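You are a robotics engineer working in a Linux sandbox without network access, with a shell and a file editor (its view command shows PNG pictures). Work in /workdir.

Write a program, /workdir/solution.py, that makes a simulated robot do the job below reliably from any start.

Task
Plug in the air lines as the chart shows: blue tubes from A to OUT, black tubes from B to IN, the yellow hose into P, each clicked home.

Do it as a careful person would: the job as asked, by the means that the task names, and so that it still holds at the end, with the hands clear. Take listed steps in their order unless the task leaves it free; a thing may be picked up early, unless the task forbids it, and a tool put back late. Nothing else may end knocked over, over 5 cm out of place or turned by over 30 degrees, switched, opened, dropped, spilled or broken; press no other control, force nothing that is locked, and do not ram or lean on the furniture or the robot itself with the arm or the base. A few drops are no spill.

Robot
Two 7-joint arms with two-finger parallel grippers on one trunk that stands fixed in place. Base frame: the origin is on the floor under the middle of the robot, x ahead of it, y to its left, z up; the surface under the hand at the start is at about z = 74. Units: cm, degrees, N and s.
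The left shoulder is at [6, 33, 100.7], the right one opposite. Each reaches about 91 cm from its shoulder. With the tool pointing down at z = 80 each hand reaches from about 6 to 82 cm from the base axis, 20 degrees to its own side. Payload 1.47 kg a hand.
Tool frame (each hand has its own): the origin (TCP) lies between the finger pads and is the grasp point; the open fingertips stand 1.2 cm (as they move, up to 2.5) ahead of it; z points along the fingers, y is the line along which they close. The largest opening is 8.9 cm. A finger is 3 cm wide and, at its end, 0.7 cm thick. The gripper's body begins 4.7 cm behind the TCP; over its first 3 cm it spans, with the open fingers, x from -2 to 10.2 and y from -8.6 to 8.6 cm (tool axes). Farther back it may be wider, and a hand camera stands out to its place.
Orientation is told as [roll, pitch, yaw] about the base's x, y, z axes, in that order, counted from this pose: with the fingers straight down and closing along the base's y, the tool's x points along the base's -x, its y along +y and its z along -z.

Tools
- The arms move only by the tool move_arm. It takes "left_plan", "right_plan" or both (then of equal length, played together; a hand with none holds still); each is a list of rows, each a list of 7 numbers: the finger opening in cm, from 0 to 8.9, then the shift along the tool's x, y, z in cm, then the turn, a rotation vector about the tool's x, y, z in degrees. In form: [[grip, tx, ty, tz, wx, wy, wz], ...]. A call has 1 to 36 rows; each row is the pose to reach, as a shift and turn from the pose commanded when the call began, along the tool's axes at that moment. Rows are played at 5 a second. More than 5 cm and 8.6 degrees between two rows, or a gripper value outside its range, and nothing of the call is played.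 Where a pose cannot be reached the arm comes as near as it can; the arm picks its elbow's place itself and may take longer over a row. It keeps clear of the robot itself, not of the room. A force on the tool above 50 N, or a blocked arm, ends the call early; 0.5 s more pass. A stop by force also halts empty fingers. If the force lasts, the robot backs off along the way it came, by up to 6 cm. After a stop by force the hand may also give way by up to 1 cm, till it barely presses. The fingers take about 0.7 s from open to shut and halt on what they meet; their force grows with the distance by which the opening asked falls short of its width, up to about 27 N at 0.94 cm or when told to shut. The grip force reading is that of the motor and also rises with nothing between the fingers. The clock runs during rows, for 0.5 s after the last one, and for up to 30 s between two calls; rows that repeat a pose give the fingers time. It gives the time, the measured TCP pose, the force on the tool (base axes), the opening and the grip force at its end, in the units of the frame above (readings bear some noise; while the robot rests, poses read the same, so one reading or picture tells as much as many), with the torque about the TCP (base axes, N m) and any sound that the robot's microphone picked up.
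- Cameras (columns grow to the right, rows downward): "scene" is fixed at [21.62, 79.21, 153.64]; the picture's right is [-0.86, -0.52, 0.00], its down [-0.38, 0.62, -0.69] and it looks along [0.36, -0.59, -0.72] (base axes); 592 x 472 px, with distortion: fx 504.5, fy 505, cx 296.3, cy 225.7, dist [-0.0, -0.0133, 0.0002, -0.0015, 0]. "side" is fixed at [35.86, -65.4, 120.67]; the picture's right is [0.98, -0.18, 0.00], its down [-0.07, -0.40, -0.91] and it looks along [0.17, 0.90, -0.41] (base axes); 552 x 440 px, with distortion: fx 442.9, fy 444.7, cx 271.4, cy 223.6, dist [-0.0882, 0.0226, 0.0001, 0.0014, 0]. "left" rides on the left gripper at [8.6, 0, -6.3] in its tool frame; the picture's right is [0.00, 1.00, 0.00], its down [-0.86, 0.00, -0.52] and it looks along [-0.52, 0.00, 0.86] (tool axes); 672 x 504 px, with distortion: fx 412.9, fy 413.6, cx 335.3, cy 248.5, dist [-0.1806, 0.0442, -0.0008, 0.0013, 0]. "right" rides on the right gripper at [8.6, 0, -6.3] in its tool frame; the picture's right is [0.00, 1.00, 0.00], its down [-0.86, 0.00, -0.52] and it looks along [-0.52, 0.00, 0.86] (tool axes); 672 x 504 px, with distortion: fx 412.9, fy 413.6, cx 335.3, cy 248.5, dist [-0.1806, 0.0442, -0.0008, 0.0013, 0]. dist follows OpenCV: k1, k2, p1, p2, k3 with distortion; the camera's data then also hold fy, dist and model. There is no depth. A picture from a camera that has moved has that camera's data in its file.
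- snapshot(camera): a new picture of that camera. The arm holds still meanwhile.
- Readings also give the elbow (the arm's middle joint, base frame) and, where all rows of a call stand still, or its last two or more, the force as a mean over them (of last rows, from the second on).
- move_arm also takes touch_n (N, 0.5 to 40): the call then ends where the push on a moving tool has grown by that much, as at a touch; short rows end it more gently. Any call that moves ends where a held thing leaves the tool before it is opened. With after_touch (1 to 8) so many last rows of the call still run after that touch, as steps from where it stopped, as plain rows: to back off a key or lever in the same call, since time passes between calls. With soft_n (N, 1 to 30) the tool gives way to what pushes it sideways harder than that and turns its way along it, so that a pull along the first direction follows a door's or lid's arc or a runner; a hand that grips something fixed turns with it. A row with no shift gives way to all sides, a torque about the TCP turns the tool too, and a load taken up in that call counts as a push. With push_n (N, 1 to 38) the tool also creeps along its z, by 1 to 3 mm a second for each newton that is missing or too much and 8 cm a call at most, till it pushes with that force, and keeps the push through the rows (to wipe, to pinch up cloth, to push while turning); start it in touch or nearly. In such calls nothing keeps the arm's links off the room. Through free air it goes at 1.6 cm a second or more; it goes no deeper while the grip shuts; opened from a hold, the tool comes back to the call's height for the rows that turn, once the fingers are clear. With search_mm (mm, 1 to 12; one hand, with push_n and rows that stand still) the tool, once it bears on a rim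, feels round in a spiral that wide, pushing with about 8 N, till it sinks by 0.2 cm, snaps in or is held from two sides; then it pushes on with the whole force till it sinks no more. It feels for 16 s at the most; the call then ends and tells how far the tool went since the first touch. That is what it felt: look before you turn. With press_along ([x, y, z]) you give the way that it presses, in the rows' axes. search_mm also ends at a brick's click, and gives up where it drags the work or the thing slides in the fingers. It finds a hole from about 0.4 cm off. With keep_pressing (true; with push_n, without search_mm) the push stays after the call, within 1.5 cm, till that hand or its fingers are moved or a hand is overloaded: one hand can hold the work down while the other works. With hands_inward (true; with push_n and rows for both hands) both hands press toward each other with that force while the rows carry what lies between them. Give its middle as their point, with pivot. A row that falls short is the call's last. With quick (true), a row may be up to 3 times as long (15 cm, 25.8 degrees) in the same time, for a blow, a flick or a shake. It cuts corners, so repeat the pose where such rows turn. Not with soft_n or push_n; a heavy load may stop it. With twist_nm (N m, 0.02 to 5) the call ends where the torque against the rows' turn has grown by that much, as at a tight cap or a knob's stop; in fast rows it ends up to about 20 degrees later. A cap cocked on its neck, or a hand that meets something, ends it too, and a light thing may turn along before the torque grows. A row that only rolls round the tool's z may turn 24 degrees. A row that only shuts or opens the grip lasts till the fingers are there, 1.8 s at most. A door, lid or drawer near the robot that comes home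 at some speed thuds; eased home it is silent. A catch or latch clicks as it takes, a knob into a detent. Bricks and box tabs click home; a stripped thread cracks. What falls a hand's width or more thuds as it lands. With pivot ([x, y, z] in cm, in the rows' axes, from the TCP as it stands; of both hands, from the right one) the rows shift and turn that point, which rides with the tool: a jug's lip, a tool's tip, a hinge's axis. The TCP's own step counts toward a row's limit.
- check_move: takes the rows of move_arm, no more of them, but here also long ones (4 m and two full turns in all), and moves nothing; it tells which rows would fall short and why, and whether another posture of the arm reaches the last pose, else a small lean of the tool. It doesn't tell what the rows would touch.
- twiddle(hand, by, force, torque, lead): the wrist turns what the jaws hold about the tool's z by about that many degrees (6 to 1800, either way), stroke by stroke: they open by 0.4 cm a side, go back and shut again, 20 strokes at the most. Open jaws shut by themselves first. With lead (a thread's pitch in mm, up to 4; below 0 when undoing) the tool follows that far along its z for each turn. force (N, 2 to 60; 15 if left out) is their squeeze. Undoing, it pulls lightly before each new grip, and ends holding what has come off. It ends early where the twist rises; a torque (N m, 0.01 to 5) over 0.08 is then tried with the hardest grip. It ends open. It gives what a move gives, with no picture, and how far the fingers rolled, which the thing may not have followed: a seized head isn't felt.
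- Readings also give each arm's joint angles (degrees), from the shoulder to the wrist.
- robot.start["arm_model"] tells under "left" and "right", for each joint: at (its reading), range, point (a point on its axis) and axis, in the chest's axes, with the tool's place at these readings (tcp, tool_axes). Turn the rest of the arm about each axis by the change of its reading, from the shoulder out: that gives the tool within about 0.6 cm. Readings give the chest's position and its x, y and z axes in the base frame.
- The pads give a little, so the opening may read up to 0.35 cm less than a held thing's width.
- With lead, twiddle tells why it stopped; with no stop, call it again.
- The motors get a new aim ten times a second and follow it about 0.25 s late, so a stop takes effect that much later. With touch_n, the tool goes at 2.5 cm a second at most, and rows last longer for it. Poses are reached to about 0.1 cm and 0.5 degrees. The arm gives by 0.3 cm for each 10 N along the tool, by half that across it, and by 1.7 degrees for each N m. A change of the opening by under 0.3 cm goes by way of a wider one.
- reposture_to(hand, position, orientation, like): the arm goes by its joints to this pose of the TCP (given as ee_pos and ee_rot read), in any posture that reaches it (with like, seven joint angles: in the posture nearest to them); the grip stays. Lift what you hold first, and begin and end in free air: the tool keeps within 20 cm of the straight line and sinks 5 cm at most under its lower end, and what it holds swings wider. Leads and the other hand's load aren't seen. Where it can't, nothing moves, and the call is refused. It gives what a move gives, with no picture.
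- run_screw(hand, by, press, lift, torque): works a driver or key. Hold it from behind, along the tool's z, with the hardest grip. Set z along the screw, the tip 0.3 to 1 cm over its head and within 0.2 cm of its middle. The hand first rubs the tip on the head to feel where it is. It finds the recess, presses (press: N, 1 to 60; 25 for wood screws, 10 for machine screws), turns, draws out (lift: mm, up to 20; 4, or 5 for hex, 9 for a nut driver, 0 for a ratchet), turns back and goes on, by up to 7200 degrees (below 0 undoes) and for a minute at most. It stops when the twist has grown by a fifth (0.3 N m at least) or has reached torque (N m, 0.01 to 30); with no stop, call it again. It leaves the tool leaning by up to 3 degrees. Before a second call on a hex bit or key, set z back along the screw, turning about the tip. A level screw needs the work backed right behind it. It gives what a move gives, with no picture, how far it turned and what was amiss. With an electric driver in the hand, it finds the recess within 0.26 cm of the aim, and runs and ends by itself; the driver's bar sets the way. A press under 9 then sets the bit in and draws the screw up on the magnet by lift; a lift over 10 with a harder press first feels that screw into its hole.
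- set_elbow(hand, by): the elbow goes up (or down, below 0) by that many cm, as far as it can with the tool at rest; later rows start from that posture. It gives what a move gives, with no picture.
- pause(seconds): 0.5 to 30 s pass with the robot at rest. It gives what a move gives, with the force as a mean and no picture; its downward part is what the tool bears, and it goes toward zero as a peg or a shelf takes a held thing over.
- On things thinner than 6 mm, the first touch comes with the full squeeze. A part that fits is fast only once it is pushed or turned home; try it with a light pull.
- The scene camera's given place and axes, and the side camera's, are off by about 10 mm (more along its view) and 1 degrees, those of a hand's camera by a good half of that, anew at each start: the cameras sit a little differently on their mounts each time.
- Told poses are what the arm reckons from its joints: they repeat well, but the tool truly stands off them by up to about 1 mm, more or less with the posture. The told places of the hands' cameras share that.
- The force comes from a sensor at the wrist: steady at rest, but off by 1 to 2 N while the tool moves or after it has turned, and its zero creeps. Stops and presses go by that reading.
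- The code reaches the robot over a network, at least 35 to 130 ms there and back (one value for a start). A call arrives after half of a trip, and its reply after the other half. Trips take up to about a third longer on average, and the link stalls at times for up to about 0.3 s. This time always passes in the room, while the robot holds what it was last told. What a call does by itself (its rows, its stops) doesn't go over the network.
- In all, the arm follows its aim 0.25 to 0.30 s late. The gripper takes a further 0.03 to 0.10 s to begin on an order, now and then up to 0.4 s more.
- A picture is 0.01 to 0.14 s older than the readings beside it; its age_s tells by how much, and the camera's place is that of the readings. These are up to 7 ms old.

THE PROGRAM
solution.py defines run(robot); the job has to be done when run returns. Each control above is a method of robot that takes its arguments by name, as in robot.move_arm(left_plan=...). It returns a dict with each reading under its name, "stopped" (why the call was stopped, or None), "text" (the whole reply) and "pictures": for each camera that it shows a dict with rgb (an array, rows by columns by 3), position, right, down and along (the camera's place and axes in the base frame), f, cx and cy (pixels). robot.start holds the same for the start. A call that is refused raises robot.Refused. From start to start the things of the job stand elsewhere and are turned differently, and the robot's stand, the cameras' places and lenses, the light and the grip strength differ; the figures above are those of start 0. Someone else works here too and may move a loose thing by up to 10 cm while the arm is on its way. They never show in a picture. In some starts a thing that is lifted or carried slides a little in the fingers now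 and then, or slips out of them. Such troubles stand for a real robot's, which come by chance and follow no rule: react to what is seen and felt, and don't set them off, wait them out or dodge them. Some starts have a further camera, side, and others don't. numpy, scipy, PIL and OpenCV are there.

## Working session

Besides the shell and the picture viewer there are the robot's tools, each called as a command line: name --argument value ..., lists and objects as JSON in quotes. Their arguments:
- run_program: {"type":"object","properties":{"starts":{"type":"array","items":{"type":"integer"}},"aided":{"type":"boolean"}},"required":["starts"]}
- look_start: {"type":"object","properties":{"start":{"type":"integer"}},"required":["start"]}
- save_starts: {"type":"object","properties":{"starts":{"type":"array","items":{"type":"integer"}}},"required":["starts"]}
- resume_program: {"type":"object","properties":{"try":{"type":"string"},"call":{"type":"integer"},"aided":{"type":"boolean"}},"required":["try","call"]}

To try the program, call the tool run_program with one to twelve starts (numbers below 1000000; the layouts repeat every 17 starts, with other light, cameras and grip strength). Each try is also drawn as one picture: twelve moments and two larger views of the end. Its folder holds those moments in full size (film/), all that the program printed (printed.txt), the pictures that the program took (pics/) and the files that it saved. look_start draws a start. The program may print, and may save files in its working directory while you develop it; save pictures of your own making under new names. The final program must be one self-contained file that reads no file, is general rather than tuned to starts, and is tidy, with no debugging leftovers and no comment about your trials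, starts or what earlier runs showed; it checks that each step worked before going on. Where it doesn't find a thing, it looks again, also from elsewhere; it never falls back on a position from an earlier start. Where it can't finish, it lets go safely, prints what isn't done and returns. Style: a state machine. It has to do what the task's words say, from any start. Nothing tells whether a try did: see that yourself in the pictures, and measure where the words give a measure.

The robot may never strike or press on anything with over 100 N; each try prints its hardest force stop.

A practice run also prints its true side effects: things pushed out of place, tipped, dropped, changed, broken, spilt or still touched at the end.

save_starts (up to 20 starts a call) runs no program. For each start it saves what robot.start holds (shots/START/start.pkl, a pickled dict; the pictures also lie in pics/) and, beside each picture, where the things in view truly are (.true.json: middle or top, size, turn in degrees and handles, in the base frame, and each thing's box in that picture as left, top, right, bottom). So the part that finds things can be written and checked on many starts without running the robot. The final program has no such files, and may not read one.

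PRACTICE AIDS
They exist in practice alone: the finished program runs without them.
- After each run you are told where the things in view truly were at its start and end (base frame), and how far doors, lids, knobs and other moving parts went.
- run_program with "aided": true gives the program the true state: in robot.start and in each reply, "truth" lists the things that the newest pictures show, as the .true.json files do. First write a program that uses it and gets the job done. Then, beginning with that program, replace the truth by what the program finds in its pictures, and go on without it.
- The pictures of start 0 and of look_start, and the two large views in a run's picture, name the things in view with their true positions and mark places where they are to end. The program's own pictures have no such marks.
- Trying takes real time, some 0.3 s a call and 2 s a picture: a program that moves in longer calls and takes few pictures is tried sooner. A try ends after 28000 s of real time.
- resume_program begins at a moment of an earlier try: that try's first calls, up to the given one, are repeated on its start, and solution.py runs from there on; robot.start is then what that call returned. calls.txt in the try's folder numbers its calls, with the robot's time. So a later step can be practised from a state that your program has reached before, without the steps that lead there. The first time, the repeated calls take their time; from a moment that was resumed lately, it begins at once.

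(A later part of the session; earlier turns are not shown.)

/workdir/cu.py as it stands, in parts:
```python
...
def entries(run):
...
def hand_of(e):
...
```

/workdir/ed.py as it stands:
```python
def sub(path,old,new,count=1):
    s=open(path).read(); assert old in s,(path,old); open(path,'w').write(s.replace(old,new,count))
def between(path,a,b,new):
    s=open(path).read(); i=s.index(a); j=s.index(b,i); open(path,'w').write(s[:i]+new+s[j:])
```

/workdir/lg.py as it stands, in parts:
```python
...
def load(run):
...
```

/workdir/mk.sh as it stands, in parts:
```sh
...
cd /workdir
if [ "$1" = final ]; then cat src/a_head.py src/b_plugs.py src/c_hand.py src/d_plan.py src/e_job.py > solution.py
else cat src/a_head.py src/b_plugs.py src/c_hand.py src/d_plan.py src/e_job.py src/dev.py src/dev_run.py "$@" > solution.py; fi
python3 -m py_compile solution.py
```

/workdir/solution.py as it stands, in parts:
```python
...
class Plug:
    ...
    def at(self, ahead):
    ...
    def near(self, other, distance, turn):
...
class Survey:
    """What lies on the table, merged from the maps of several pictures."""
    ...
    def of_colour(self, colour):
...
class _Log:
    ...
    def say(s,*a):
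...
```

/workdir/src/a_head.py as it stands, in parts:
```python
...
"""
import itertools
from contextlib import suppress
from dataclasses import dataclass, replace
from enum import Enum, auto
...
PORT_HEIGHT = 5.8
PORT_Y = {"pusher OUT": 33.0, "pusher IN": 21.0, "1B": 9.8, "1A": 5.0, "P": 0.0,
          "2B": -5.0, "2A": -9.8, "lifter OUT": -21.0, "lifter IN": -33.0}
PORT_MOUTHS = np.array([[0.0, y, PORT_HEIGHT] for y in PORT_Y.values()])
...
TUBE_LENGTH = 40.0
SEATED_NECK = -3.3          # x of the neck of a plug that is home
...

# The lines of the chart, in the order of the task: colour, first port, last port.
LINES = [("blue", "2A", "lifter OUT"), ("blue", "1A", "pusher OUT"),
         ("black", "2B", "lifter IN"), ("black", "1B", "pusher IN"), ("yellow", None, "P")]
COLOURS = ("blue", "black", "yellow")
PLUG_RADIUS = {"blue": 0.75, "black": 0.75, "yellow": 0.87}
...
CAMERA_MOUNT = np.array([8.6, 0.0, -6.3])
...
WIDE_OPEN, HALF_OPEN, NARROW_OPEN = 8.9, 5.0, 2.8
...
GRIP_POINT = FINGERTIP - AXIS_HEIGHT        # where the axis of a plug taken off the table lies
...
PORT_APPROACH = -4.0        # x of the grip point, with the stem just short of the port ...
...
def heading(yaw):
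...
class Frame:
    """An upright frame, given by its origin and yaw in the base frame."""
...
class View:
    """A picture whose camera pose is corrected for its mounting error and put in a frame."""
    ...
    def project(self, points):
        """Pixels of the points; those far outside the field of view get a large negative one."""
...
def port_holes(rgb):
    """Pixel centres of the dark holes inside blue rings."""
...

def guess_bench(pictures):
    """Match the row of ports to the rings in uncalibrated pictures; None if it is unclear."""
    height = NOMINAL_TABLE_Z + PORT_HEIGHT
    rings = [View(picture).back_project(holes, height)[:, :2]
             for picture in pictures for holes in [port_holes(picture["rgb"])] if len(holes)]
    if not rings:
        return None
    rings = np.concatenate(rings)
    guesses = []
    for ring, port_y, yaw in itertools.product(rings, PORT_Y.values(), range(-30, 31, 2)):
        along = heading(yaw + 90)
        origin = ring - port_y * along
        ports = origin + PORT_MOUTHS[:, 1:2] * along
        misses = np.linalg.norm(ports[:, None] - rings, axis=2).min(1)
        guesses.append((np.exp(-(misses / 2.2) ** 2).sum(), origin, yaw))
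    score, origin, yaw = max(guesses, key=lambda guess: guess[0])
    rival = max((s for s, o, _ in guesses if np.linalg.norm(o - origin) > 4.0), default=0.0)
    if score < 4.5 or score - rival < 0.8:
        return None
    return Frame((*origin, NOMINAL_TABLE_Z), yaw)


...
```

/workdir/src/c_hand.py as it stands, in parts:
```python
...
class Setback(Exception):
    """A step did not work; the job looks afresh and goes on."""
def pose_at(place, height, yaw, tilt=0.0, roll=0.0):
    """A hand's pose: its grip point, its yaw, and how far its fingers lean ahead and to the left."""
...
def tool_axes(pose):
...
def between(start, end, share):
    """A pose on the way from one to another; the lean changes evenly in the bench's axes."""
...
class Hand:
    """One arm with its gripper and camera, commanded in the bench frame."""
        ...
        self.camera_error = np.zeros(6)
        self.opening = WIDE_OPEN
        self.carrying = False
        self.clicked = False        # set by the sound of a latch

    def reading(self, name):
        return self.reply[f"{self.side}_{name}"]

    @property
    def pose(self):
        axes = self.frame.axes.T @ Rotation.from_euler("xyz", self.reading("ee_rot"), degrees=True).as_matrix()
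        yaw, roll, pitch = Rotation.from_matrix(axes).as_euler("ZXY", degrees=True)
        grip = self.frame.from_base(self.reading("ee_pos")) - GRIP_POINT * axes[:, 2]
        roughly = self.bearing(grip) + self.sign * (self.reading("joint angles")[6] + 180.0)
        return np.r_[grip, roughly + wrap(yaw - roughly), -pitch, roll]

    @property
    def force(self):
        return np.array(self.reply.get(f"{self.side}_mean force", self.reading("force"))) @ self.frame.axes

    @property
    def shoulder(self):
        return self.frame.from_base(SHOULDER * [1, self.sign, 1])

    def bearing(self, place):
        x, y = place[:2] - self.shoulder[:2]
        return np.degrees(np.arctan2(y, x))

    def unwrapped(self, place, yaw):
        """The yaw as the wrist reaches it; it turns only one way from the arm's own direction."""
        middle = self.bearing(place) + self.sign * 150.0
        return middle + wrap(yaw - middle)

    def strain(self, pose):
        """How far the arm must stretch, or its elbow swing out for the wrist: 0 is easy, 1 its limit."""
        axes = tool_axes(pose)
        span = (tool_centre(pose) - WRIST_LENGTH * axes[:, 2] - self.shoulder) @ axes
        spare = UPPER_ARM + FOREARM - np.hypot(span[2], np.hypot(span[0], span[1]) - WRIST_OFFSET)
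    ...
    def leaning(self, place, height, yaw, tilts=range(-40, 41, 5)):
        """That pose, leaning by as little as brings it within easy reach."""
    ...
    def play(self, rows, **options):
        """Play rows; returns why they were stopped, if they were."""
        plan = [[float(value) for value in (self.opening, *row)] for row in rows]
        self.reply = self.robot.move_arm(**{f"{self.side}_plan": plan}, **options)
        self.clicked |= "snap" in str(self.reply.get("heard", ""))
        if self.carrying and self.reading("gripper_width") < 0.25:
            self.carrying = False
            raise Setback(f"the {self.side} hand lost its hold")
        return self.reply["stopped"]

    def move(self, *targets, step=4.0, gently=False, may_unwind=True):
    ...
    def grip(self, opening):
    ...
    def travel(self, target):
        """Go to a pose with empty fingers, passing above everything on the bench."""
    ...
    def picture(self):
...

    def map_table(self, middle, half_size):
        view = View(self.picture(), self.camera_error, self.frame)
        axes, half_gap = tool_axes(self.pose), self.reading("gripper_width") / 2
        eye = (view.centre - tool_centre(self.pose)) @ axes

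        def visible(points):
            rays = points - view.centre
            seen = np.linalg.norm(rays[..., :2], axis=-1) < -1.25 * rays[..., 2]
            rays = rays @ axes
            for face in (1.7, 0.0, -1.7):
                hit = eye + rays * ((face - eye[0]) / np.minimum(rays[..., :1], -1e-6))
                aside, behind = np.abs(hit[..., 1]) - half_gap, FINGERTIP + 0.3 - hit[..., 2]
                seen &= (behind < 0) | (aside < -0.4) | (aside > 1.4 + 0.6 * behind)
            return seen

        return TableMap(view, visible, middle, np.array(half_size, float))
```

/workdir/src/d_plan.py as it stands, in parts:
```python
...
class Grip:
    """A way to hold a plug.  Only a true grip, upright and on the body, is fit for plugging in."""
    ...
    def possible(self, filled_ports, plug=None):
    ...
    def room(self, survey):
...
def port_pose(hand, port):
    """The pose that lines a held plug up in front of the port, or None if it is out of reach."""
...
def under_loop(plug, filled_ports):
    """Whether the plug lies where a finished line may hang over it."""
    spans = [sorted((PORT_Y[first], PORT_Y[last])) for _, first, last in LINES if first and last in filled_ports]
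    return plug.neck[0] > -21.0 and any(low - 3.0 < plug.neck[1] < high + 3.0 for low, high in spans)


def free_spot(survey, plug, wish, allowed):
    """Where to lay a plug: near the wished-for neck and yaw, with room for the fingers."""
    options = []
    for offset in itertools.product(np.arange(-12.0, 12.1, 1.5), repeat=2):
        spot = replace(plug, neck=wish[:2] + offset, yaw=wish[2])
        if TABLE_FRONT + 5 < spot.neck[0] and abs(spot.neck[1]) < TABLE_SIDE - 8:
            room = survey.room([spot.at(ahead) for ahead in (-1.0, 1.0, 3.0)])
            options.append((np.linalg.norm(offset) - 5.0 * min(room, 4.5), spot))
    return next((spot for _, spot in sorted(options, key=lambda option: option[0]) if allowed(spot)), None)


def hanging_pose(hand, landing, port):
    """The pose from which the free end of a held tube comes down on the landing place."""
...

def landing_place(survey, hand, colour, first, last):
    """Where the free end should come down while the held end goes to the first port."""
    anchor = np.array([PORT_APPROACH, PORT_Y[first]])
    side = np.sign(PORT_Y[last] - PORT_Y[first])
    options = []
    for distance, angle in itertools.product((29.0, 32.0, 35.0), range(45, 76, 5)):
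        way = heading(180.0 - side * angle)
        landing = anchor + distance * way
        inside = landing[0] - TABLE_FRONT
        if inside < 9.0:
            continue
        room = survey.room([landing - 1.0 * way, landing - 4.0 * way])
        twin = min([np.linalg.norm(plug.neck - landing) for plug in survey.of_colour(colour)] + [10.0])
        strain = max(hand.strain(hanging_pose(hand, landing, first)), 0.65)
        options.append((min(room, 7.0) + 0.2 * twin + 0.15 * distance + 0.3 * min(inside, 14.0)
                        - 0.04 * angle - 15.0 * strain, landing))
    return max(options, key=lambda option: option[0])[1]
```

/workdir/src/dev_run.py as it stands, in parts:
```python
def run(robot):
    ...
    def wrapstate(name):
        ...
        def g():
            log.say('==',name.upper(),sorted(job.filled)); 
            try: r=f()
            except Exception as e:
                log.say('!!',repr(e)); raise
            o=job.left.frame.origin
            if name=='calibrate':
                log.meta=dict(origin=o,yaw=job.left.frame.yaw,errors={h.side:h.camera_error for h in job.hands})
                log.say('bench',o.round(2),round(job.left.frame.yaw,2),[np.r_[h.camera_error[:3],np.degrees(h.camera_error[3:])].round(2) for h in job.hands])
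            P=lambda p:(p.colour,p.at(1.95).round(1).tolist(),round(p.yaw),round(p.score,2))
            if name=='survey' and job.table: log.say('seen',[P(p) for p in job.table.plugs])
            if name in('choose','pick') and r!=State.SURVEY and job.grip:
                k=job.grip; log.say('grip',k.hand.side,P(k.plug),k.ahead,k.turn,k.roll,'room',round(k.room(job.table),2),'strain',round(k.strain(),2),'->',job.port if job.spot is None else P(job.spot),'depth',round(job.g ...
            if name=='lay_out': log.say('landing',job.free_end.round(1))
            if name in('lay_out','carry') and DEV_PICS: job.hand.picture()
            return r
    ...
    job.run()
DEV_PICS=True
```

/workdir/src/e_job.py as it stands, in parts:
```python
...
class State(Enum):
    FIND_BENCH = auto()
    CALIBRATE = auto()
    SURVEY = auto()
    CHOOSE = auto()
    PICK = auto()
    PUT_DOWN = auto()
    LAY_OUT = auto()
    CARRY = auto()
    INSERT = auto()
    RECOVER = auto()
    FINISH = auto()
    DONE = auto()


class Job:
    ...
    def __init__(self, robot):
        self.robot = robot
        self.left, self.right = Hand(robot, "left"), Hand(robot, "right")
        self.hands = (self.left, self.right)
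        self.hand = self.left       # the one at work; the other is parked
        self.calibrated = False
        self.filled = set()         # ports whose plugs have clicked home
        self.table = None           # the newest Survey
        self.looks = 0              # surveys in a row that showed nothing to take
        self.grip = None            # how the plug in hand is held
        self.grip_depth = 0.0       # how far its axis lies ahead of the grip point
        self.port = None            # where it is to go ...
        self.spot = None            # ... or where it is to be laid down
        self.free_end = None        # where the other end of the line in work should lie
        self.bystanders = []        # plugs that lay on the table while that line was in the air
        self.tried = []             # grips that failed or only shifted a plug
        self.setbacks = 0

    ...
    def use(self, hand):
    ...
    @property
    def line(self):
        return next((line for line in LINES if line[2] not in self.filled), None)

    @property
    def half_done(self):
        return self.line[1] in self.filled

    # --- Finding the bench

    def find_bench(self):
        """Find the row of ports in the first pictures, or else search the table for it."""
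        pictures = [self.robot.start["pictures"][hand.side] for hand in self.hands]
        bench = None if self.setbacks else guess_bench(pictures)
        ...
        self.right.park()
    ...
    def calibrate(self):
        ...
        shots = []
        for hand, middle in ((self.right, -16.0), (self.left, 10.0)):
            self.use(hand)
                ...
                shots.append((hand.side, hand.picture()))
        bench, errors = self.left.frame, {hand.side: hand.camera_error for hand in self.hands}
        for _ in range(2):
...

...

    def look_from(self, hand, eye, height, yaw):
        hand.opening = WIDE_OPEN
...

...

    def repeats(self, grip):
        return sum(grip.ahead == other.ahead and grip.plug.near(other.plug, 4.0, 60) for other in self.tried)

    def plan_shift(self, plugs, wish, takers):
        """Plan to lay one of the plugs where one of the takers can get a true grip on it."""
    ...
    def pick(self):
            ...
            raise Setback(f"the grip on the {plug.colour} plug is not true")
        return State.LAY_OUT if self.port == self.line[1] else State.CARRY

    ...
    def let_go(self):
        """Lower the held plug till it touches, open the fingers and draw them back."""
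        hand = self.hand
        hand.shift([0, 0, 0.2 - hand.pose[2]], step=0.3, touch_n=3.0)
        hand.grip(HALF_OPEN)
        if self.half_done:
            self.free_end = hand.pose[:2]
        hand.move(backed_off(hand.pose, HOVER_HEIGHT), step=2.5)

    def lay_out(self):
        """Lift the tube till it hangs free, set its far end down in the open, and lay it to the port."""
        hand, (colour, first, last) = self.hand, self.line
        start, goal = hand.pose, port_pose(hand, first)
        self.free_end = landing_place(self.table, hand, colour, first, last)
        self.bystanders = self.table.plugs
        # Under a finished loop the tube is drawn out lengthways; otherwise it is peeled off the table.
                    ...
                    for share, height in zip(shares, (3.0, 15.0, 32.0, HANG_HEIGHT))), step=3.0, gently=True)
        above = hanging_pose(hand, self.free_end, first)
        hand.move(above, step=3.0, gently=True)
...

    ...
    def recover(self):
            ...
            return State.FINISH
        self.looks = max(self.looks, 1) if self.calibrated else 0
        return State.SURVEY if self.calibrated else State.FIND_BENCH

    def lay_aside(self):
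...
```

```bash
cd /workdir && for s in 2 3 7 13 15 16 6; do echo "--- $s"; grep -h '^grip\|^landing\|^!!' runs/023_start$s/dev.txt | awk '/^grip/{c++; if(c%2==1)next} {print}' | sed -e 's/strain//' | cut -c1-170; done; python3 land.py '023*' | sort -k2,2 -s; python3 ins.py '023*' | grep -v CLICK
```

```text
--- 2
grip right ('yellow', [-4.2, -25.5], 0, 0.7) 1.05 0 0 room 1.0  0.0 -> ('yellow', [-28.9, -28.9], 55, 0.7) depth -0.23
grip left ('black', [-10.6, 32.8], 94, 0.76) 1.05 0 0 room 0.32  0.0 -> ('black', [-13.5, 48.0], 90, 0.76) depth -0.07
grip left ('blue', [-30.6, 21.1], 99, 0.45) 1.05 0.0 0.0 room 1.15  0.0 -> 2A depth -0.09
landing [-21.5 -40.1]
grip right ('blue', [-24.1, -41.4], -96, 0.84) 1.05 0.0 0.0 room 1.15  0.0 -> lifter OUT depth -0.1
grip left ('blue', [-12.0, 24.0], 87, 0.81) 1.05 0 0 room 0.11  0.0 -> ('blue', [-18.0, 24.0], 87, 0.81) depth 0.49
grip left ('blue', [-18.0, 24.0], 90, 0.74) 1.05 0.0 0.0 room 1.15  0.0 -> 1A depth -0.09
landing [-18.8  36.7]
grip left ('blue', [-17.7, 32.2], 63, 0.65) 1.05 0.0 0.0 room 0.71  0.0 -> pusher OUT depth -0.09
grip left ('black', [-8.3, 40.9], 98, 0.71) 1.05 0.0 0.0 room 1.11  0.0 -> 2B depth -0.11
landing [-21.5 -35.3]
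grip right ('black', [-18.6, -35.5], -69, 0.8) 1.05 0.0 0.0 room 1.13  0.0 -> lifter IN depth -0.1
grip left ('black', [-13.7, 47.7], 99, 0.56) 1.05 0.0 0.0 room 1.12  0.0 -> 1B depth -0.1
landing [-21.5  40.1]
grip left ('black', [-19.3, 39.5], 76, 0.39) 1.05 0 0 room 0.53  0.0 -> ('black', [-13.3, 39.5], 76, 0.39) depth -0.11
grip left ('black', [-13.4, 39.4], 62, 0.48) 1.05 0.0 0.0 room 0.72  0.0 -> pusher IN depth -0.11
grip left ('yellow', [-28.8, -28.1], 75, 0.78) 1.05 0.0 0.0 room 1.13  0.0 -> P depth -0.16
--- 3
grip left ('yellow', [-8.5, -24.1], -4, 0.73) 1.05 0 0 room 0.98  0.0 -> ('yellow', [-27.4, -27.4], 55, 0.73) depth -0.12
grip left ('black', [-5.0, 36.6], 94, 0.72) 1.05 0 -16 room 1.05  0.0 -> ('black', [-15.0, 51.0], 90, 0.72) depth 0.47
grip left ('blue', [-30.5, 29.5], 96, 0.69) 1.05 0.0 0.0 room 1.06  0.0 -> 2A depth -0.01
landing [-21.5 -40.1]
grip right ('blue', [-26.8, -40.3], -104, 0.84) 1.05 0.0 0.0 room 1.15  0.0 -> lifter OUT depth 0.03
grip left ('blue', [-10.2, 22.0], 82, 0.83) 1.05 0 0 room 0.24  0.0 -> ('blue', [-19.7, 22.0], 82, 0.83) depth 0.57
grip left ('blue', [-19.8, 22.3], 94, 0.71) 1.05 0.0 0.0 room 1.15  0.0 -> 1A depth 0.02
landing [-24.1  33.7]
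grip left ('blue', [-21.5, 32.2], 72, 0.68) 1.05 0.0 0.0 room 1.07  0.0 -> pusher OUT depth -0.0
grip left ('black', [-15.7, 50.8], 96, 0.59) 1.05 0.0 0.0 room 1.04  0.0 -> 2B depth -0.02
landing [-21.5 -35.3]
grip right ('black', [-22.4, -34.3], -78, 0.8) 1.05 0.0 0.0 room 1.14  0.0 -> lifter IN depth 0.04
grip left ('black', [-11.7, 41.7], 82, 0.7) 1.05 0.0 0.0 room 1.06  0.0 -> 1B depth -0.0
landing [-24.6  34.3]
grip left ('black', [-21.5, 37.3], 74, 0.77) 1.05 0.0 0.0 room 1.14  0.0 -> pusher IN depth -0.0
grip left ('yellow', [-27.4, -27.4], 54, 0.8) 1.05 0.0 0.0 room 1.09  0.0 -> P depth -0.12
--- 7
grip left ('yellow', [-9.5, -26.6], 6, 0.71) 1.05 0 0 room 0.91  0.22 -> ('yellow', [-28.9, -27.4], 55, 0.71) depth -0.16
grip left ('black', [-12.8, 32.4], 98, 0.77) 1.05 0 0 room 1.05  0.0 -> ('black', [-12.0, 48.0], 90, 0.77) depth -0.06
grip left ('blue', [-15.2, 21.1], 88, 0.76) 1.05 0.0 0.0 room 1.15  0.0 -> 2A depth -0.03
landing [-21.5 -40.1]
grip right ('blue', [-25.4, -40.2], -90, 0.74) 1.05 0.0 0.0 room 0.75  0.0 -> lifter OUT depth -0.01
grip left ('blue', [-18.5, 40.9], 86, 0.42) 1.05 0.0 0.0 room 1.15  0.0 -> 1A depth -0.05
landing [-16.3  31.3]
grip left ('blue', [-11.8, 35.3], 52, 0.84) -2.4 0 0 room 1.0  0.0 -> ('blue', [-17.8, 36.8], 52, 0.84) depth -0.06
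grip left ('blue', [-20.4, 38.0], 88, 0.67) 1.05 0.0 0.0 room 1.15  0.0 -> pusher OUT depth -0.04
grip left ('black', [-11.8, 48.1], 92, 0.71) 1.05 0.0 0.0 room 1.14  0.0 -> 2B depth -0.04
landing [-21.5 -35.3]
grip right ('black', [-18.8, -36.9], -76, 0.69) 1.05 0.0 0.0 room 1.15  0.0 -> lifter IN depth -0.07
grip left ('black', [-28.0, 27.3], 106, 0.69) 1.05 0.0 0.0 room 1.06  0.0 -> 1B depth -0.06
landing [-21.5  40.1]
grip left ('black', [-16.4, 37.8], 58, 0.81) 1.05 0.0 0.0 room 1.07  0.0 -> pusher IN depth -0.04
grip left ('yellow', [-28.8, -27.2], 70, 0.74) 1.05 0.0 0.0 room 1.03  0.0 -> P depth -0.18
--- 13
grip right ('yellow', [-5.4, -27.8], 4, 0.65) 1.05 0 0 room 1.07  0.21 -> ('yellow', [-28.9, -19.9], 55, 0.65) depth -0.19
grip left ('black', [-17.1, 19.8], 81, 0.73) 1.05 0 0 room 1.15  0.0 -> ('black', [-12.0, 48.0], 90, 0.73) depth -0.07
grip left ('blue', [-17.1, 38.7], 81, 0.46) 1.05 0.0 0.0 room 1.08  0.0 -> 2A depth -0.07
landing [-22.4 -36. ]
grip right ('blue', [-23.9, -41.2], -96, 0.86) 1.05 0 0 room 0.49  0.0 -> ('blue', [-17.9, -38.2], -96, 0.86) depth -0.06
grip right ('blue', [-17.9, -39.0], -70, 0.81) 1.05 0.0 0.0 room 1.15  0.0 -> lifter OUT depth -0.03
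grip left ('blue', [-11.9, 34.4], 93, 0.81) 1.05 0 0 room 0.08  0.0 -> ('blue', [-7.4, 35.9], 93, 0.81) depth 0.52
grip left ('blue', [-7.5, 35.8], 92, 0.79) 1.05 0.0 0.0 room 1.1  0.0 -> 1A depth -0.04
landing [-24.1  33.7]
grip left ('blue', [-23.2, 32.5], 80, 0.69) 1.05 0.0 0.0 room 1.11  0.0 -> pusher OUT depth -0.05
grip left ('black', [-1.7, 40.9], 87, 0.72) 1.05 0.0 0.0 room 1.14  0.0 -> 2B depth -0.05
landing [-21.5 -35.3]
grip right ('black', [-21.8, -36.9], -86, 0.78) 1.05 0.0 0.0 room 1.11  0.0 -> lifter IN depth -0.04
grip left ('black', [-12.1, 48.1], 86, 0.69) 1.05 0.0 0.0 room 1.13  0.0 -> 1B depth -0.05
landing [-24.1  38.5]
grip left ('black', [-21.9, 36.9], 72, 0.79) 1.05 0.0 0.0 room 0.98  0.0 -> pusher IN depth -0.06
grip left ('yellow', [-27.9, -20.0], 82, 0.81) 1.05 0.0 0.0 room 0.98  0.0 -> P depth -0.17
--- 15
grip left ('black', [-9.5, 23.6], 76, 0.81) 1.05 0 0 room 1.02  0.0 -> ('black', [-10.5, 49.4], 90, 0.81) depth 0.01
grip right ('yellow', [-2.6, -30.6], 0, 0.7) 1.05 0 0 room 1.15  0.0 -> ('yellow', [-25.9, -27.4], 55, 0.7) depth -0.1
grip left ('black', [-16.3, 21.3], 100, 0.79) 1.05 0 0 room 0.05  0.0 -> ('black', [-16.5, 51.0], 90, 0.79) depth 0.59
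grip left ('blue', [-19.8, -3.6], -96, 0.85) 1.05 0.0 0.0 room 1.15  0.0 -> 2A depth 0.02
landing [-21.5 -40.1]
grip right ('blue', [-23.6, -41.9], -98, 0.85) 1.05 0.0 0.0 room 0.81  0.0 -> lifter OUT depth -0.0
grip left ('blue', [-4.7, 37.2], 90, 0.72) 1.05 0 -8 room 1.05  0.0 -> ('blue', [-18.5, 35.7], 90, 0.72) depth 0.21
grip left ('blue', [-18.6, 35.9], 96, 0.71) 1.05 0 0 room 0.34  0.0 -> ('blue', [-24.6, 35.9], 96, 0.71) depth 0.02
grip left ('blue', [-24.8, 36.1], 108, 0.64) 1.05 0.0 0.0 room 1.03  0.0 -> 1A depth 0.01
landing [-21.5  35.3]
grip left ('blue', [-13.0, 30.5], 48, 0.86) 1.05 0 0 room 0.1  0.0 -> ('blue', [-5.5, 29.0], 48, 0.86) depth 0.61
grip left ('blue', [-5.9, 29.6], 42, 0.33) 1.05 0 0 room 0.54  0.0 -> ('blue', [-5.1, 22.1], 42, 0.33) depth -0.0
grip left ('blue', [-5.7, 23.6], 22, 0.76) 1.05 0.0 0.0 room 1.15  0.0 -> pusher OUT depth -0.01
grip left ('black', [-15.6, 51.1], 90, 0.62) 1.05 0.0 0.0 room 1.1  0.0 -> 2B depth -0.01
landing [-18.8 -36.7]
grip right ('black', [-22.1, -37.8], -93, 0.85) 1.05 0.0 0.0 room 0.65  0.0 -> lifter IN depth 0.03
grip left ('black', [-18.6, 21.7], -98, 0.76) 1.05 0.0 0.0 room 1.15  0.0 -> 1B depth -0.0
landing [-26.5  36.6]
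grip left ('black', [-24.0, 39.7], 90, 0.74) 1.05 0.0 0.0 room 1.15  0.0 -> pusher IN depth 0.03
grip left ('yellow', [-25.6, -27.4], 75, 0.82) 1.05 0.0 0.0 room 1.09  0.0 -> P depth -0.09
--- 16
grip left ('yellow', [-7.3, -23.1], 6, 0.7) 1.05 0 0 room 0.96  0.0 -> ('yellow', [-28.9, -27.4], 55, 0.7) depth -0.11
grip left ('black', [-7.7, 34.2], 99, 0.69) 1.05 0 0 room 0.9  0.0 -> ('black', [-12.0, 48.0], 90, 0.69) depth 0.01
grip left ('black', [-16.6, 26.5], 88, 0.73) 1.05 0 0 room 1.15  0.0 -> ('black', [-18.0, 48.0], 90, 0.73) depth -0.0
grip left ('blue', [-12.8, 24.3], 84, 0.69) 1.05 0.0 0.0 room 1.15  0.0 -> 2A depth 0.01
landing [-21.5 -40.1]
grip right ('blue', [-25.1, -42.0], -100, 0.76) 1.05 0.0 0.0 room 0.68  0.0 -> lifter OUT depth -0.03
grip left ('blue', [-22.6, 27.1], 90, 0.75) 1.05 0.0 0.0 room 1.0  0.0 -> 1A depth -0.01
landing [-14.9  35.1]
grip left ('blue', [-12.6, 30.3], 44, 0.78) 1.05 0.0 0.0 room 0.96  0.0 -> pusher OUT depth 0.03
grip left ('black', [-11.7, 47.9], 90, 0.67) 1.05 0.0 0.0 room 1.15  0.0 -> 2B depth -0.0
landing [-21.5 -35.3]
grip right ('black', [-24.5, -37.1], -98, 0.79) 1.05 0.0 0.0 room 0.73  0.0 -> lifter IN depth -0.03
grip left ('black', [-17.8, 47.8], 92, 0.44) 1.05 0.0 0.0 room 1.14  0.0 -> 1B depth -0.0
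landing [-26.5  36.6]
grip left ('black', [-23.0, 37.9], 80, 0.76) 1.05 0.0 0.0 room 1.15  0.0 -> pusher IN depth 0.03
grip left ('yellow', [-29.0, -27.1], 66, 0.7) 1.05 0.0 0.0 room 1.15  0.0 -> P depth -0.11
--- 6
grip right ('yellow', [-2.6, -23.7], 0, 0.79) 1.05 0 0 room 1.05  0.0 -> ('yellow', [-28.9, -27.4], 55, 0.79) depth -0.2
grip left ('black', [-7.5, 30.6], 87, 0.76) 1.05 0 0 room 0.98  0.0 -> ('black', [-12.0, 48.0], 90, 0.76) depth -0.08
grip left ('black', [-18.3, 23.8], 86, 0.8) 1.05 0 0 room 0.21  0.0 -> ('black', [-18.0, 48.0], 90, 0.8) depth 0.5
grip left ('blue', [-15.3, 25.2], 123, 0.8) 1.05 0.0 0.0 room 0.74  0.0 -> 2A depth -0.07
landing [-21.5 -40.1]
grip right ('blue', [-17.7, -42.0], -70, 0.6) 1.05 0.0 0.0 room 1.15  0.0 -> lifter OUT depth -0.08
grip left ('blue', [-25.6, -6.2], -100, 0.76) 1.05 0.0 0.0 room 1.15  0.0 -> 1A depth -0.04
landing [-26.5  31.8]
grip left ('blue', [-28.6, 32.5], 94, 0.37) 1.05 0.0 0.0 room 1.15  0.0 -> pusher OUT depth -0.05
grip left ('black', [-9.3, 45.0], 98, 0.69) 1.05 0.0 0.0 room 1.14  0.0 -> 2B depth -0.04
landing [-21.5 -35.3]
grip right ('black', [-20.8, -35.7], -84, 0.66) 1.05 0.0 0.0 room 1.13  0.0 -> lifter IN depth -0.07
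grip left ('black', [-18.4, 36.7], 90, 0.64) 1.05 0.0 0.0 room 1.15  0.0 -> 1B depth -0.09
landing [-26.5  36.6]
grip left ('black', [-28.3, 37.1], 96, 0.53) 1.05 0.0 0.0 room 1.08  0.0 -> pusher IN depth -0.07
grip left ('yellow', [-28.7, -26.8], 74, 0.73) 1.05 0.0 0.0 room 1.03  0.0 -> P depth -0.17
023_start2   1A plan [-18.8  36.7] hang [-7. 39.] [-32. -22.  19.] seen ([-17.7, 32.2], 63) d [ 1. -4.]
023_start3   1A plan [-24.1  33.7] hang [-13.  39.] [-33. -22.  39.] seen ([-21.5, 32.2], 72) d [ 3. -2.]
023_start6   1A plan [-26.5  31.8] hang [-14.  33.] [-36. -12.   9.] seen ([-28.6, 32.5], 94) d [-2.  1.]
023_start7   1A plan [-16.3  31.3] hang [-4. 32.] [-33. -22.  13.] seen ([-11.8, 35.3], 52) d [4. 4.]
023_start2   1B plan [-21.5  40.1] hang [-10.  43.] [-32. -22.  26.] seen [] d []
023_start3   1B plan [-24.6  34.3] hang [-14.  40.] [-32. -22.  40.] seen ([-21.5, 37.3], 74) d [3. 3.]
023_start6   1B plan [-26.5  36.6] hang [-14.  39.] [-33. -22.  21.] seen ([-28.3, 37.1], 96) d [-2.  0.]
023_start7   1B plan [-21.5  40.1] hang [-10.  43.] [-33. -22.  26.] seen ([-16.4, 37.8], 58) d [ 5. -2.]
023_start2   2A plan [-21.5 -40.1] hang [-15. -30.] [-31.  13.  52.] seen ([-24.1, -41.4], -96) d [-3. -1.]
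023_start3   2A plan [-21.5 -40.1] hang [-14. -30.] [-16.  10.  58.] seen ([-26.8, -40.3], -104) d [-5. -0.]
023_start6   2A plan [-21.5 -40.1] hang [-15. -30.] [-40.   0.  60.] seen ([-17.7, -42.0], -70) d [ 4. -2.]
023_start7   2A plan [-21.5 -40.1] hang [-15. -30.] [-31.  13.  52.] seen ([-25.4, -40.2], -90) d [-4. -0.]
023_start2   2B plan [-21.5 -35.3] hang [-14. -25.] [-26.  14.  54.] seen ([-18.6, -35.5], -69) d [ 3. -0.]
023_start3   2B plan [-21.5 -35.3] hang [-14. -25.] [-10.  10.  58.] seen ([-22.4, -34.3], -78) d [-1.  1.]
023_start6   2B plan [-21.5 -35.3] hang [-15. -25.] [-31.  13.  52.] seen ([-20.8, -35.7], -84) d [ 1. -0.]
023_start7   2B plan [-21.5 -35.3] hang [-14. -25.] [-26.  13.  53.] seen ([-18.8, -36.9], -76) d [ 3. -2.]
023_start12  1A plan [-26.6  27.6] hang [-14.  30.] [-26. -14.  15.] seen ([-28.6, 34.7], 108) d [-2.  7.]
023_start13  1A plan [-24.1  33.7] hang [-12.  34.] [-27. -22.  11.] seen ([-23.2, 32.5], 80) d [ 1. -1.]
023_start15  1A plan [-21.5  35.3] hang [-10.  38.] [-33. -22.  26.] seen ([-13.0, 30.5], 48) d [ 8. -5.]
023_start16  1A plan [-14.9  35.1] hang [-3. 36.] [-32. -22.  15.] seen ([-12.6, 30.3], 44) d [ 2. -5.]
023_start12  1B plan [-21.5  40.1] hang [-5. 13.] [ 0. -0.  2.] seen ([-18.0, 43.2], 76) d [4. 3.]
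023_start13  1B plan [-24.1  38.5] hang [-12.  39.] [-32. -22.  15.] seen ([-21.9, 36.9], 72) d [ 2. -2.]
023_start15  1B plan [-26.5  36.6] hang [-6. 11.] [0. 0. 1.] seen ([-24.0, 39.7], 90) d [2. 3.]
023_start16  1B plan [-26.5  36.6] hang [-14.  40.] [-36. -12.  20.] seen ([-23.0, 37.9], 80) d [4. 1.]
023_start12  2A plan [-21.5 -40.1] hang [-14. -30.] [-20.  10.  56.] seen ([-18.8, -41.9], -80) d [ 3. -2.]
023_start13  2A plan [-22.4 -36. ] hang [-15. -26.] [-40.   0.  55.] seen ([-23.9, -41.2], -96) d [-2. -5.]
023_start15  2A plan [-21.5 -40.1] hang [-14. -30.] [-26.  14.  54.] seen ([-23.6, -41.9], -98) d [-2. -2.]
023_start16  2A plan [-21.5 -40.1] hang [-15. -30.] [-31.  13.  52.] seen ([-25.1, -42.0], -100) d [-4. -2.]
023_start12  2B plan [-21.5 -35.3] hang [-14. -25.] [-15.  10.  58.] seen ([-19.9, -35.3], -74) d [2. 0.]
023_start13  2B plan [-21.5 -35.3] hang [-15. -25.] [-40.   0.  60.] seen ([-21.8, -36.9], -86) d [-0. -2.]
023_start15  2B plan [-18.8 -36.7] hang [-13. -26.] [-25.   4.  63.] seen ([-22.1, -37.8], -93) d [-3. -1.]
023_start16  2B plan [-21.5 -35.3] hang [-14. -25.] [-26.  13.  54.] seen ([-24.5, -37.1], -98) d [-3. -2.]
023_start16 152 pusher OUT  ----- x=-2.23 dyz=-0.02,0.11 rot [9.8, 2.4, 0.3] went [0.51, 0.0, 0.08] dt=3.9 pull -4.9 held ([0.79, 0.23, -1.69], 3, 86)
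```

```bash
cd /workdir && cat > t_empty2.py <<'E'
import glob,re,ast,sys,numpy as np,solution as s,cu,collections,cv2
from multiprocessing import Pool
def one(run):
    E=cu.entries(run); out=[]; state=None; meta=E[max(E)][3]
    for l in open(run+'/dev.txt'):
        if l.startswith('=='): state=l.split()[1]
        m=re.match(r'\s+#(\d+) snap',l)
        if m and state=='CALIBRATE':
            e=E[int(m.group(1))]; H=cu.hand_of((*e[:3],meta)); V=s.View(H.picture(),H.camera_error,H.frame)
            holes=s.port_holes(V.rgb); P=V.project(s.PORT_MOUTHS)
            out.append([np.linalg.norm(holes-p,axis=1).min()*np.linalg.norm(M-V.centre)/V.focal[0]<0.5 for p,M in zip(P,s.PORT_MOUTHS)])
    return out[:8]
if __name__=='__main__':
    R=np.array(Pool(8).map(one,sorted(glob.glob('runs/013*')+glob.glob('runs/023*'))))
    print(list(s.PORT_Y),len(R)); print(R.sum(0))
E
python3 t_empty2.py; grep -A12 'landing \[-26.6' runs/023_start12/dev.txt | grep seen; grep -h seen runs/023_start12/dev.txt | sed -n 7p
```

```text
['pusher OUT', 'pusher IN', '1B', '1A', 'P', '2B', '2A', 'lifter OUT', 'lifter IN'] 14
[[ 0  0  0  4 14 14 14 14 14]
 [ 0  0 14 14 14 14 14 14 14]
 [ 0  0  0  0  2 14 14 14  1]
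 [ 0  0 14 14 14 14 14 14  2]
 [ 2 14 14 13 14 12  6  0  0]
 [ 0 14 14 14 14 14 14  0  0]
 [ 0 14 14 14 14 13  0  0  0]
 [ 0 14 14 14 14 14 14  4  0]]
seen [('black', [-11.9, 30.3], 88, 0.77), ('blue', [-28.6, 34.7], 108, 0.51), ('black', [-18.0, 48.1], 88, 0.42)]
```

```bash
cd /workdir && python3 - <<'E'
from ed import *
between('src/a_head.py','# The lines of the chart','COLOURS =','''# The lines of the chart, in the order of the task.
Line = namedtuple("Line", "colour ports")
LINES = [Line("blue", ("2A", "lifter OUT")), Line("blue", ("1A", "pusher OUT")),
         Line("black", ("2B", "lifter IN")), Line("black", ("1B", "pusher IN")), Line("yellow", ("P",))]
''')
sub('src/a_head.py','import itertools\n','import itertools\nfrom collections import namedtuple\n')
sub('src/a_head.py','''def guess_bench(pictures):''','''def empty_ports(view):
    """The ports whose holes show in a calibrated view."""
    holes = port_holes(view.rgb)
    reaches = 0.5 * view.focal[0] / np.linalg.norm(PORT_MOUTHS - view.centre, axis=1)
    return {port for port, pixel, reach in zip(PORT_Y, view.project(PORT_MOUTHS), reaches)
            if (np.linalg.norm(holes - pixel, axis=1) < reach).any()}


def guess_bench(pictures):''')
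sub('src/c_hand.py','''        self.clicked |= "snap" in str(self.reply.get("heard", ""))
''','''        sounds = str(self.reply.get("heard", ""))
        self.clicked |= "snap" in sounds
''')
sub('src/c_hand.py','''        return self.reply["stopped"]
''','''        if "pop" in sounds:
            raise Setback("a plug was heard to come out")
        return self.reply["stopped"]
''')
sub('src/c_hand.py','''    def map_table(self, middle, half_size):
        view = View(self.picture(), self.camera_error, self.frame)
''','''    def view(self):
        return View(self.picture(), self.camera_error, self.frame)

    def face_ports(self, y, distance, yaw, tilt, roll=0.0):
        """Aim the camera at that point of the row of ports; y, yaw and roll count toward the hand's own side."""
        pose = pose_at((0, 0), 0, self.sign * yaw, tilt, self.sign * roll)
        sight = [0, 0, GRIP_POINT] - CAMERA_MOUNT - distance * np.array([-0.43, 0.0, 0.9])
        pose[:3] = [0.0, self.sign * y, PORT_HEIGHT] + tool_axes(pose) @ sight
        self.opening = WIDE_OPEN
        self.travel(pose)

    def map_table(self, middle, half_size):
        view = self.view()
''')
between('src/d_plan.py','    spans = [sorted','    return plug.neck[0] > -21','''    spans = [sorted(PORT_Y[port] for port in line.ports) for line in LINES
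             if len(line.ports) == 2 and filled_ports.issuperset(line.ports)]
''')
between('src/d_plan.py','def landing_place','    options = []\n    for distance','''def landing_place(survey, hand, line):
    """Where the free end should come down while the held end goes to the line's first port."""
    first, last = line.ports
    anchor = np.array([PORT_APPROACH, PORT_Y[first]])
    side = np.sign(PORT_Y[last] - PORT_Y[first])
''')
sub('src/d_plan.py','survey.of_colour(colour)] + [10.0]','survey.of_colour(line.colour)] + [10.0]')
f='src/e_job.py'
sub(f,'''    SURVEY = auto()
''','''    INSPECT = auto()
    SURVEY = auto()
''')
sub(f,'''        self.port = None            # where it is to go ...
        self.spot = None            # ... or where it is to be laid down
        self.free_end = None        # where the other end of the line in work should lie
        self.bystanders = []        # plugs that lay on the table while that line was in the air
''','''        self.spot = None            # where it is to be laid down, unless it goes to a port
        self.free_ends = {}         # for each half-plugged line, where its other end should lie
        self.bystanders = []        # plugs that lay on the table while the last tube was in the air
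''')
between(f,'    @property\n    def line(self):','    # --- Finding the bench','''    @property
    def line(self):
        return next((line for line in LINES if not self.filled.issuperset(line.ports)), None)

    @property
    def port(self):
        return next(port for port in self.line.ports if port not in self.filled)

    @property
    def anchor(self):
        """The port that already holds the other end of the line in work, if one does."""
        return next((port for port in self.line.ports if port in self.filled), None)

    @property
    def loose(self):
        """Whether the line in work is a tube that is not plugged in at either end."""
        return len(self.line.ports) == 2 and self.anchor is None

    def tethered(self, plug):
        return self.anchor is not None and plug.colour == self.line.colour

''')
between(f,'        for hand, middle in ((self.right, -16.0)','        bench, errors = self.left.frame','''        for hand, middle in ((self.right, 16.0), (self.left, 10.0)):
            for aside, *aim in ((2, 29, 0, 8, 0), (-1, 27, -8, 32, 0), (4, 27, 35, 20, 0), (-6, 24, 10, 15, -18)):
                self.use(hand).face_ports(middle + aside, *aim)
                shots.append((hand.side, hand.picture()))
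''')
between(f,'    def look_from(self','    def repeats(self','''    def inspect(self):
        """Look at the ports, in case a plug has come out again."""
        for hand in sorted(self.hands, key=lambda hand: hand is not self.hand):
            self.use(hand).face_ports(17.0, 27.0, 8.0, 32.0)
            self.strike_off(empty_ports(hand.view()))
        return State.SURVEY if self.line else State.FINISH

    def strike_off(self, ports):
        """Put these ports back on the list of those to be filled."""
        for line in LINES:
            for port in self.filled & ports & set(line.ports):
                print(f"The plug has come out of port {port}.")
                self.filled.remove(port)
                self.free_ends[line] = np.array([-14.0, PORT_Y[port]])
                self.looks = 1

    def look_from(self, hand, eye, height, yaw):
        self.use(hand).opening = WIDE_OPEN
        hand.travel(hand.leaning(eye + CAMERA_MOUNT[0] * heading(yaw), height, yaw))
        return hand.map_table((-15.0, eye[1] + 15.0 * heading(yaw)[1]), (22.0, 33.0))

    def survey(self):
        """Look where a tube's free end was laid and at the whole table, each time from more sides."""
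        if self.line is None:
            return State.INSPECT
        maps, views = [], []
        if self.anchor:
            hand = self.right if PORT_Y[self.port] < 0 else self.left
            yaw = hand.sign * 90.0
            maps.append(self.look_from(hand, self.free_ends[self.line] - 11.0 * heading(yaw), 24.0, yaw))
        if self.looks or not self.anchor or self.port == "pusher OUT":
            views += [(-34.0, -22.0, 35.0, 0.0), (-34.0, 6.0, 35.0, 0.0), (-17.0, 27.0, 31.0, 90.0)]
        if self.looks:
            views += [(-17.0, 40.0, 24.0, 90.0), (-2.0, 20.0, 28.0, 180.0), (-17.0, -20.0, 28.0, 90.0)]
        nudge = np.array([-2.0, -5.0]) * max(self.looks - 1, 0)
        maps += [self.look_from(self.left, nudge + (x, y), height, yaw) for x, y, height, yaw in views]
        for table in maps:
            self.strike_off(empty_ports(table.view))
        self.table = Survey(maps, self.filled)
        return State.CHOOSE

    def choose(self):
        """Choose the next plug and the grip on it, or one that has to be shifted first."""
        self.spot = None
        if self.tidy_up():
            return State.PICK
        plugs = self.free_plug() if self.anchor else self.table.of_colour(self.line.colour)
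        hands = [hand for hand in ([self.left] if self.loose else self.hands) if port_pose(hand, self.port) is not None]
        grips = [Grip(hand, plug) for hand in hands for plug in plugs]
        grips = [grip for grip in grips if grip.possible(self.filled) and grip.room(self.table) > 0.55]
        if grips:
            self.grip = min(grips, key=lambda grip: (
                self.repeats(grip) + abs(grip.pose()[3]) / 100 - grip.plug.score + 2.0 * grip.strain()
                + abs(port_pose(grip.hand, self.port)[5]) / 20 + under_loop(grip.plug, self.filled)))
            return State.PICK
        if self.plan_shift(plugs, lambda plug: np.r_[min(plug.neck[0], -11.0), plug.neck[1], plug.yaw], hands):
            return State.PICK
        self.looks += 1
        if self.looks <= 3:
            return State.SURVEY
        print(f"No {self.line.colour} plug can be taken for port {self.port}.")
        return State.FINISH

    def free_plug(self):
        """The other plug of the half-plugged line, as a list of one or none."""
        def astray(plug):
            return np.linalg.norm(plug.at(3.0) - self.free_ends[self.line])

        plugs = [plug for plug in self.table.of_colour(self.line.colour)
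                 if self.slack(plug) > -3.0 and not any(plug.near(other, 1.5, 15) for other in self.bystanders)]
        return [plug for plug in sorted(plugs, key=astray)[:1] if self.looks or astray(plug) < 11.0]

    def slack(self, plug):
        """How much tube is to spare if this is the free plug of a half-plugged line."""
        if not self.tethered(plug):
            return np.inf
        return TUBE_LENGTH - np.linalg.norm(plug.neck - [SEATED_NECK, PORT_Y[self.anchor]])

    def tidy_up(self):
        """Plan to move a plug that is needed later from where the next loops will lie."""
        yellow = [plug for plug in self.table.of_colour("yellow") if plug.neck[0] > -20.0]
        if self.loose and "2B" not in self.filled:
            if any(self.plan_shift(yellow, lambda _: np.array([-27.0, -29.0, yaw]), self.hands) for yaw in (55, 35)):
                return True
        black = [plug for plug in self.table.of_colour("black")
                 if 20 < plug.yaw < 160 and plug.neck[0] > -21.0 and plug.neck[1] < 37.0]
        if self.line.colour == "blue" and (self.loose or self.port == "pusher OUT"):
            return self.plan_shift(black, lambda _: np.array([-12.0, 46.0, 90.0]), [self.left])
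        return False

''')
sub(f,'State.LAY_OUT if self.port == self.line[1] else','State.LAY_OUT if self.loose else')
sub(f,'''        if self.half_done:
            self.free_end = hand.pose[:2]
''','''        if self.tethered(self.grip.plug):
            self.free_ends[self.line] = hand.pose[:2]
''')
sub(f,'''        hand, (colour, first, last) = self.hand, self.line
        start, goal = hand.pose, port_pose(hand, first)
        self.free_end = landing_place(self.table, hand, colour, first, last)
''','''        hand = self.hand
        start, goal = hand.pose, port_pose(hand, self.port)
        landing = self.free_ends[self.line] = landing_place(self.table, hand, self.line)
''')
sub(f,'hanging_pose(hand, self.free_end, first)','hanging_pose(hand, landing, self.port)')
sub(f,'''        self.looks = max(self.looks, 1) if self.calibrated else 0
        return State.SURVEY if self.calibrated else State.FIND_BENCH
''','''        if not self.calibrated:
            return State.FIND_BENCH
        self.looks = max(self.looks, 1)
        return State.INSPECT if self.filled else State.SURVEY
''')
sub('src/dev_run.py',"job.free_end.round(1)","job.free_ends[job.line].round(1)")
sub('src/dev_run.py',"if name=='survey' and job.table:","if name=='survey' and job.table and r==State.CHOOSE:")
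sub('src/dev_run.py',"r!=State.SURVEY and job.grip","r not in (State.SURVEY,State.FINISH) and job.grip")
sub('src/dev_run.py',"""            P=lambda p:""","""                if DEV_INSPECT:
                    for h in (job.left,job.right):
                        job.use(h).face_ports(17.0,27.0,8.0,32.0); log.say('empty',h.side,sorted(empty_ports(h.view())))
            P=lambda p:""")
sub('src/dev_run.py',"DEV_PICS=True","DEV_PICS=True\nDEV_INSPECT=True")
E
grep -n 'half_done\|free_end\b\|self.port =' src/*.py; ./mk.sh && python3 - <<'E'
import solution as s,pickle,numpy as np
S=pickle.load(open('/workdir/shots/0/start.pkl','rb'))
class Rb: start=S
for X0,Y0 in ((55,25),(60,25),(60,10),(65,15),(65,5),(55,15)):
    out=[]
    for side in ('left','right'):
        H=s.Hand(Rb,side); H.frame=s.Frame((X0,Y0,74)); H.travel=lambda p:out.append((side,p.round().tolist(),round(H.strain(p),2)))
        H.face_ports(17,27,8,32)
    print(X0,Y0,out)
E
```

```text
src/e_job.py:161:        if self.looks or not self.anchor or self.port == "pusher OUT":
src/e_job.py:217:        if self.line.colour == "blue" and (self.loose or self.port == "pusher OUT"):
55 25 [('left', [-11.0, 15.0, 18.0, 8.0, 32.0, 0.0], np.float64(0.43)), ('right', [-11.0, -15.0, 18.0, -8.0, 32.0, -0.0], 0.0)]
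60 25 [('left', [-11.0, 15.0, 18.0, 8.0, 32.0, 0.0], np.float64(0.37)), ('right', [-11.0, -15.0, 18.0, -8.0, 32.0, -0.0], 0.0)]
60 10 [('left', [-11.0, 15.0, 18.0, 8.0, 32.0, 0.0], 0.0), ('right', [-11.0, -15.0, 18.0, -8.0, 32.0, -0.0], 0.0)]
65 15 [('left', [-11.0, 15.0, 18.0, 8.0, 32.0, 0.0], 0.0), ('right', [-11.0, -15.0, 18.0, -8.0, 32.0, -0.0], 0.0)]
65 5 [('left', [-11.0, 15.0, 18.0, 8.0, 32.0, 0.0], 0.0), ('right', [-11.0, -15.0, 18.0, -8.0, 32.0, -0.0], 0.0)]
55 15 [('left', [-11.0, 15.0, 18.0, 8.0, 32.0, 0.0], 0.0), ('right', [-11.0, -15.0, 18.0, -8.0, 32.0, -0.0], 0.0)]
```

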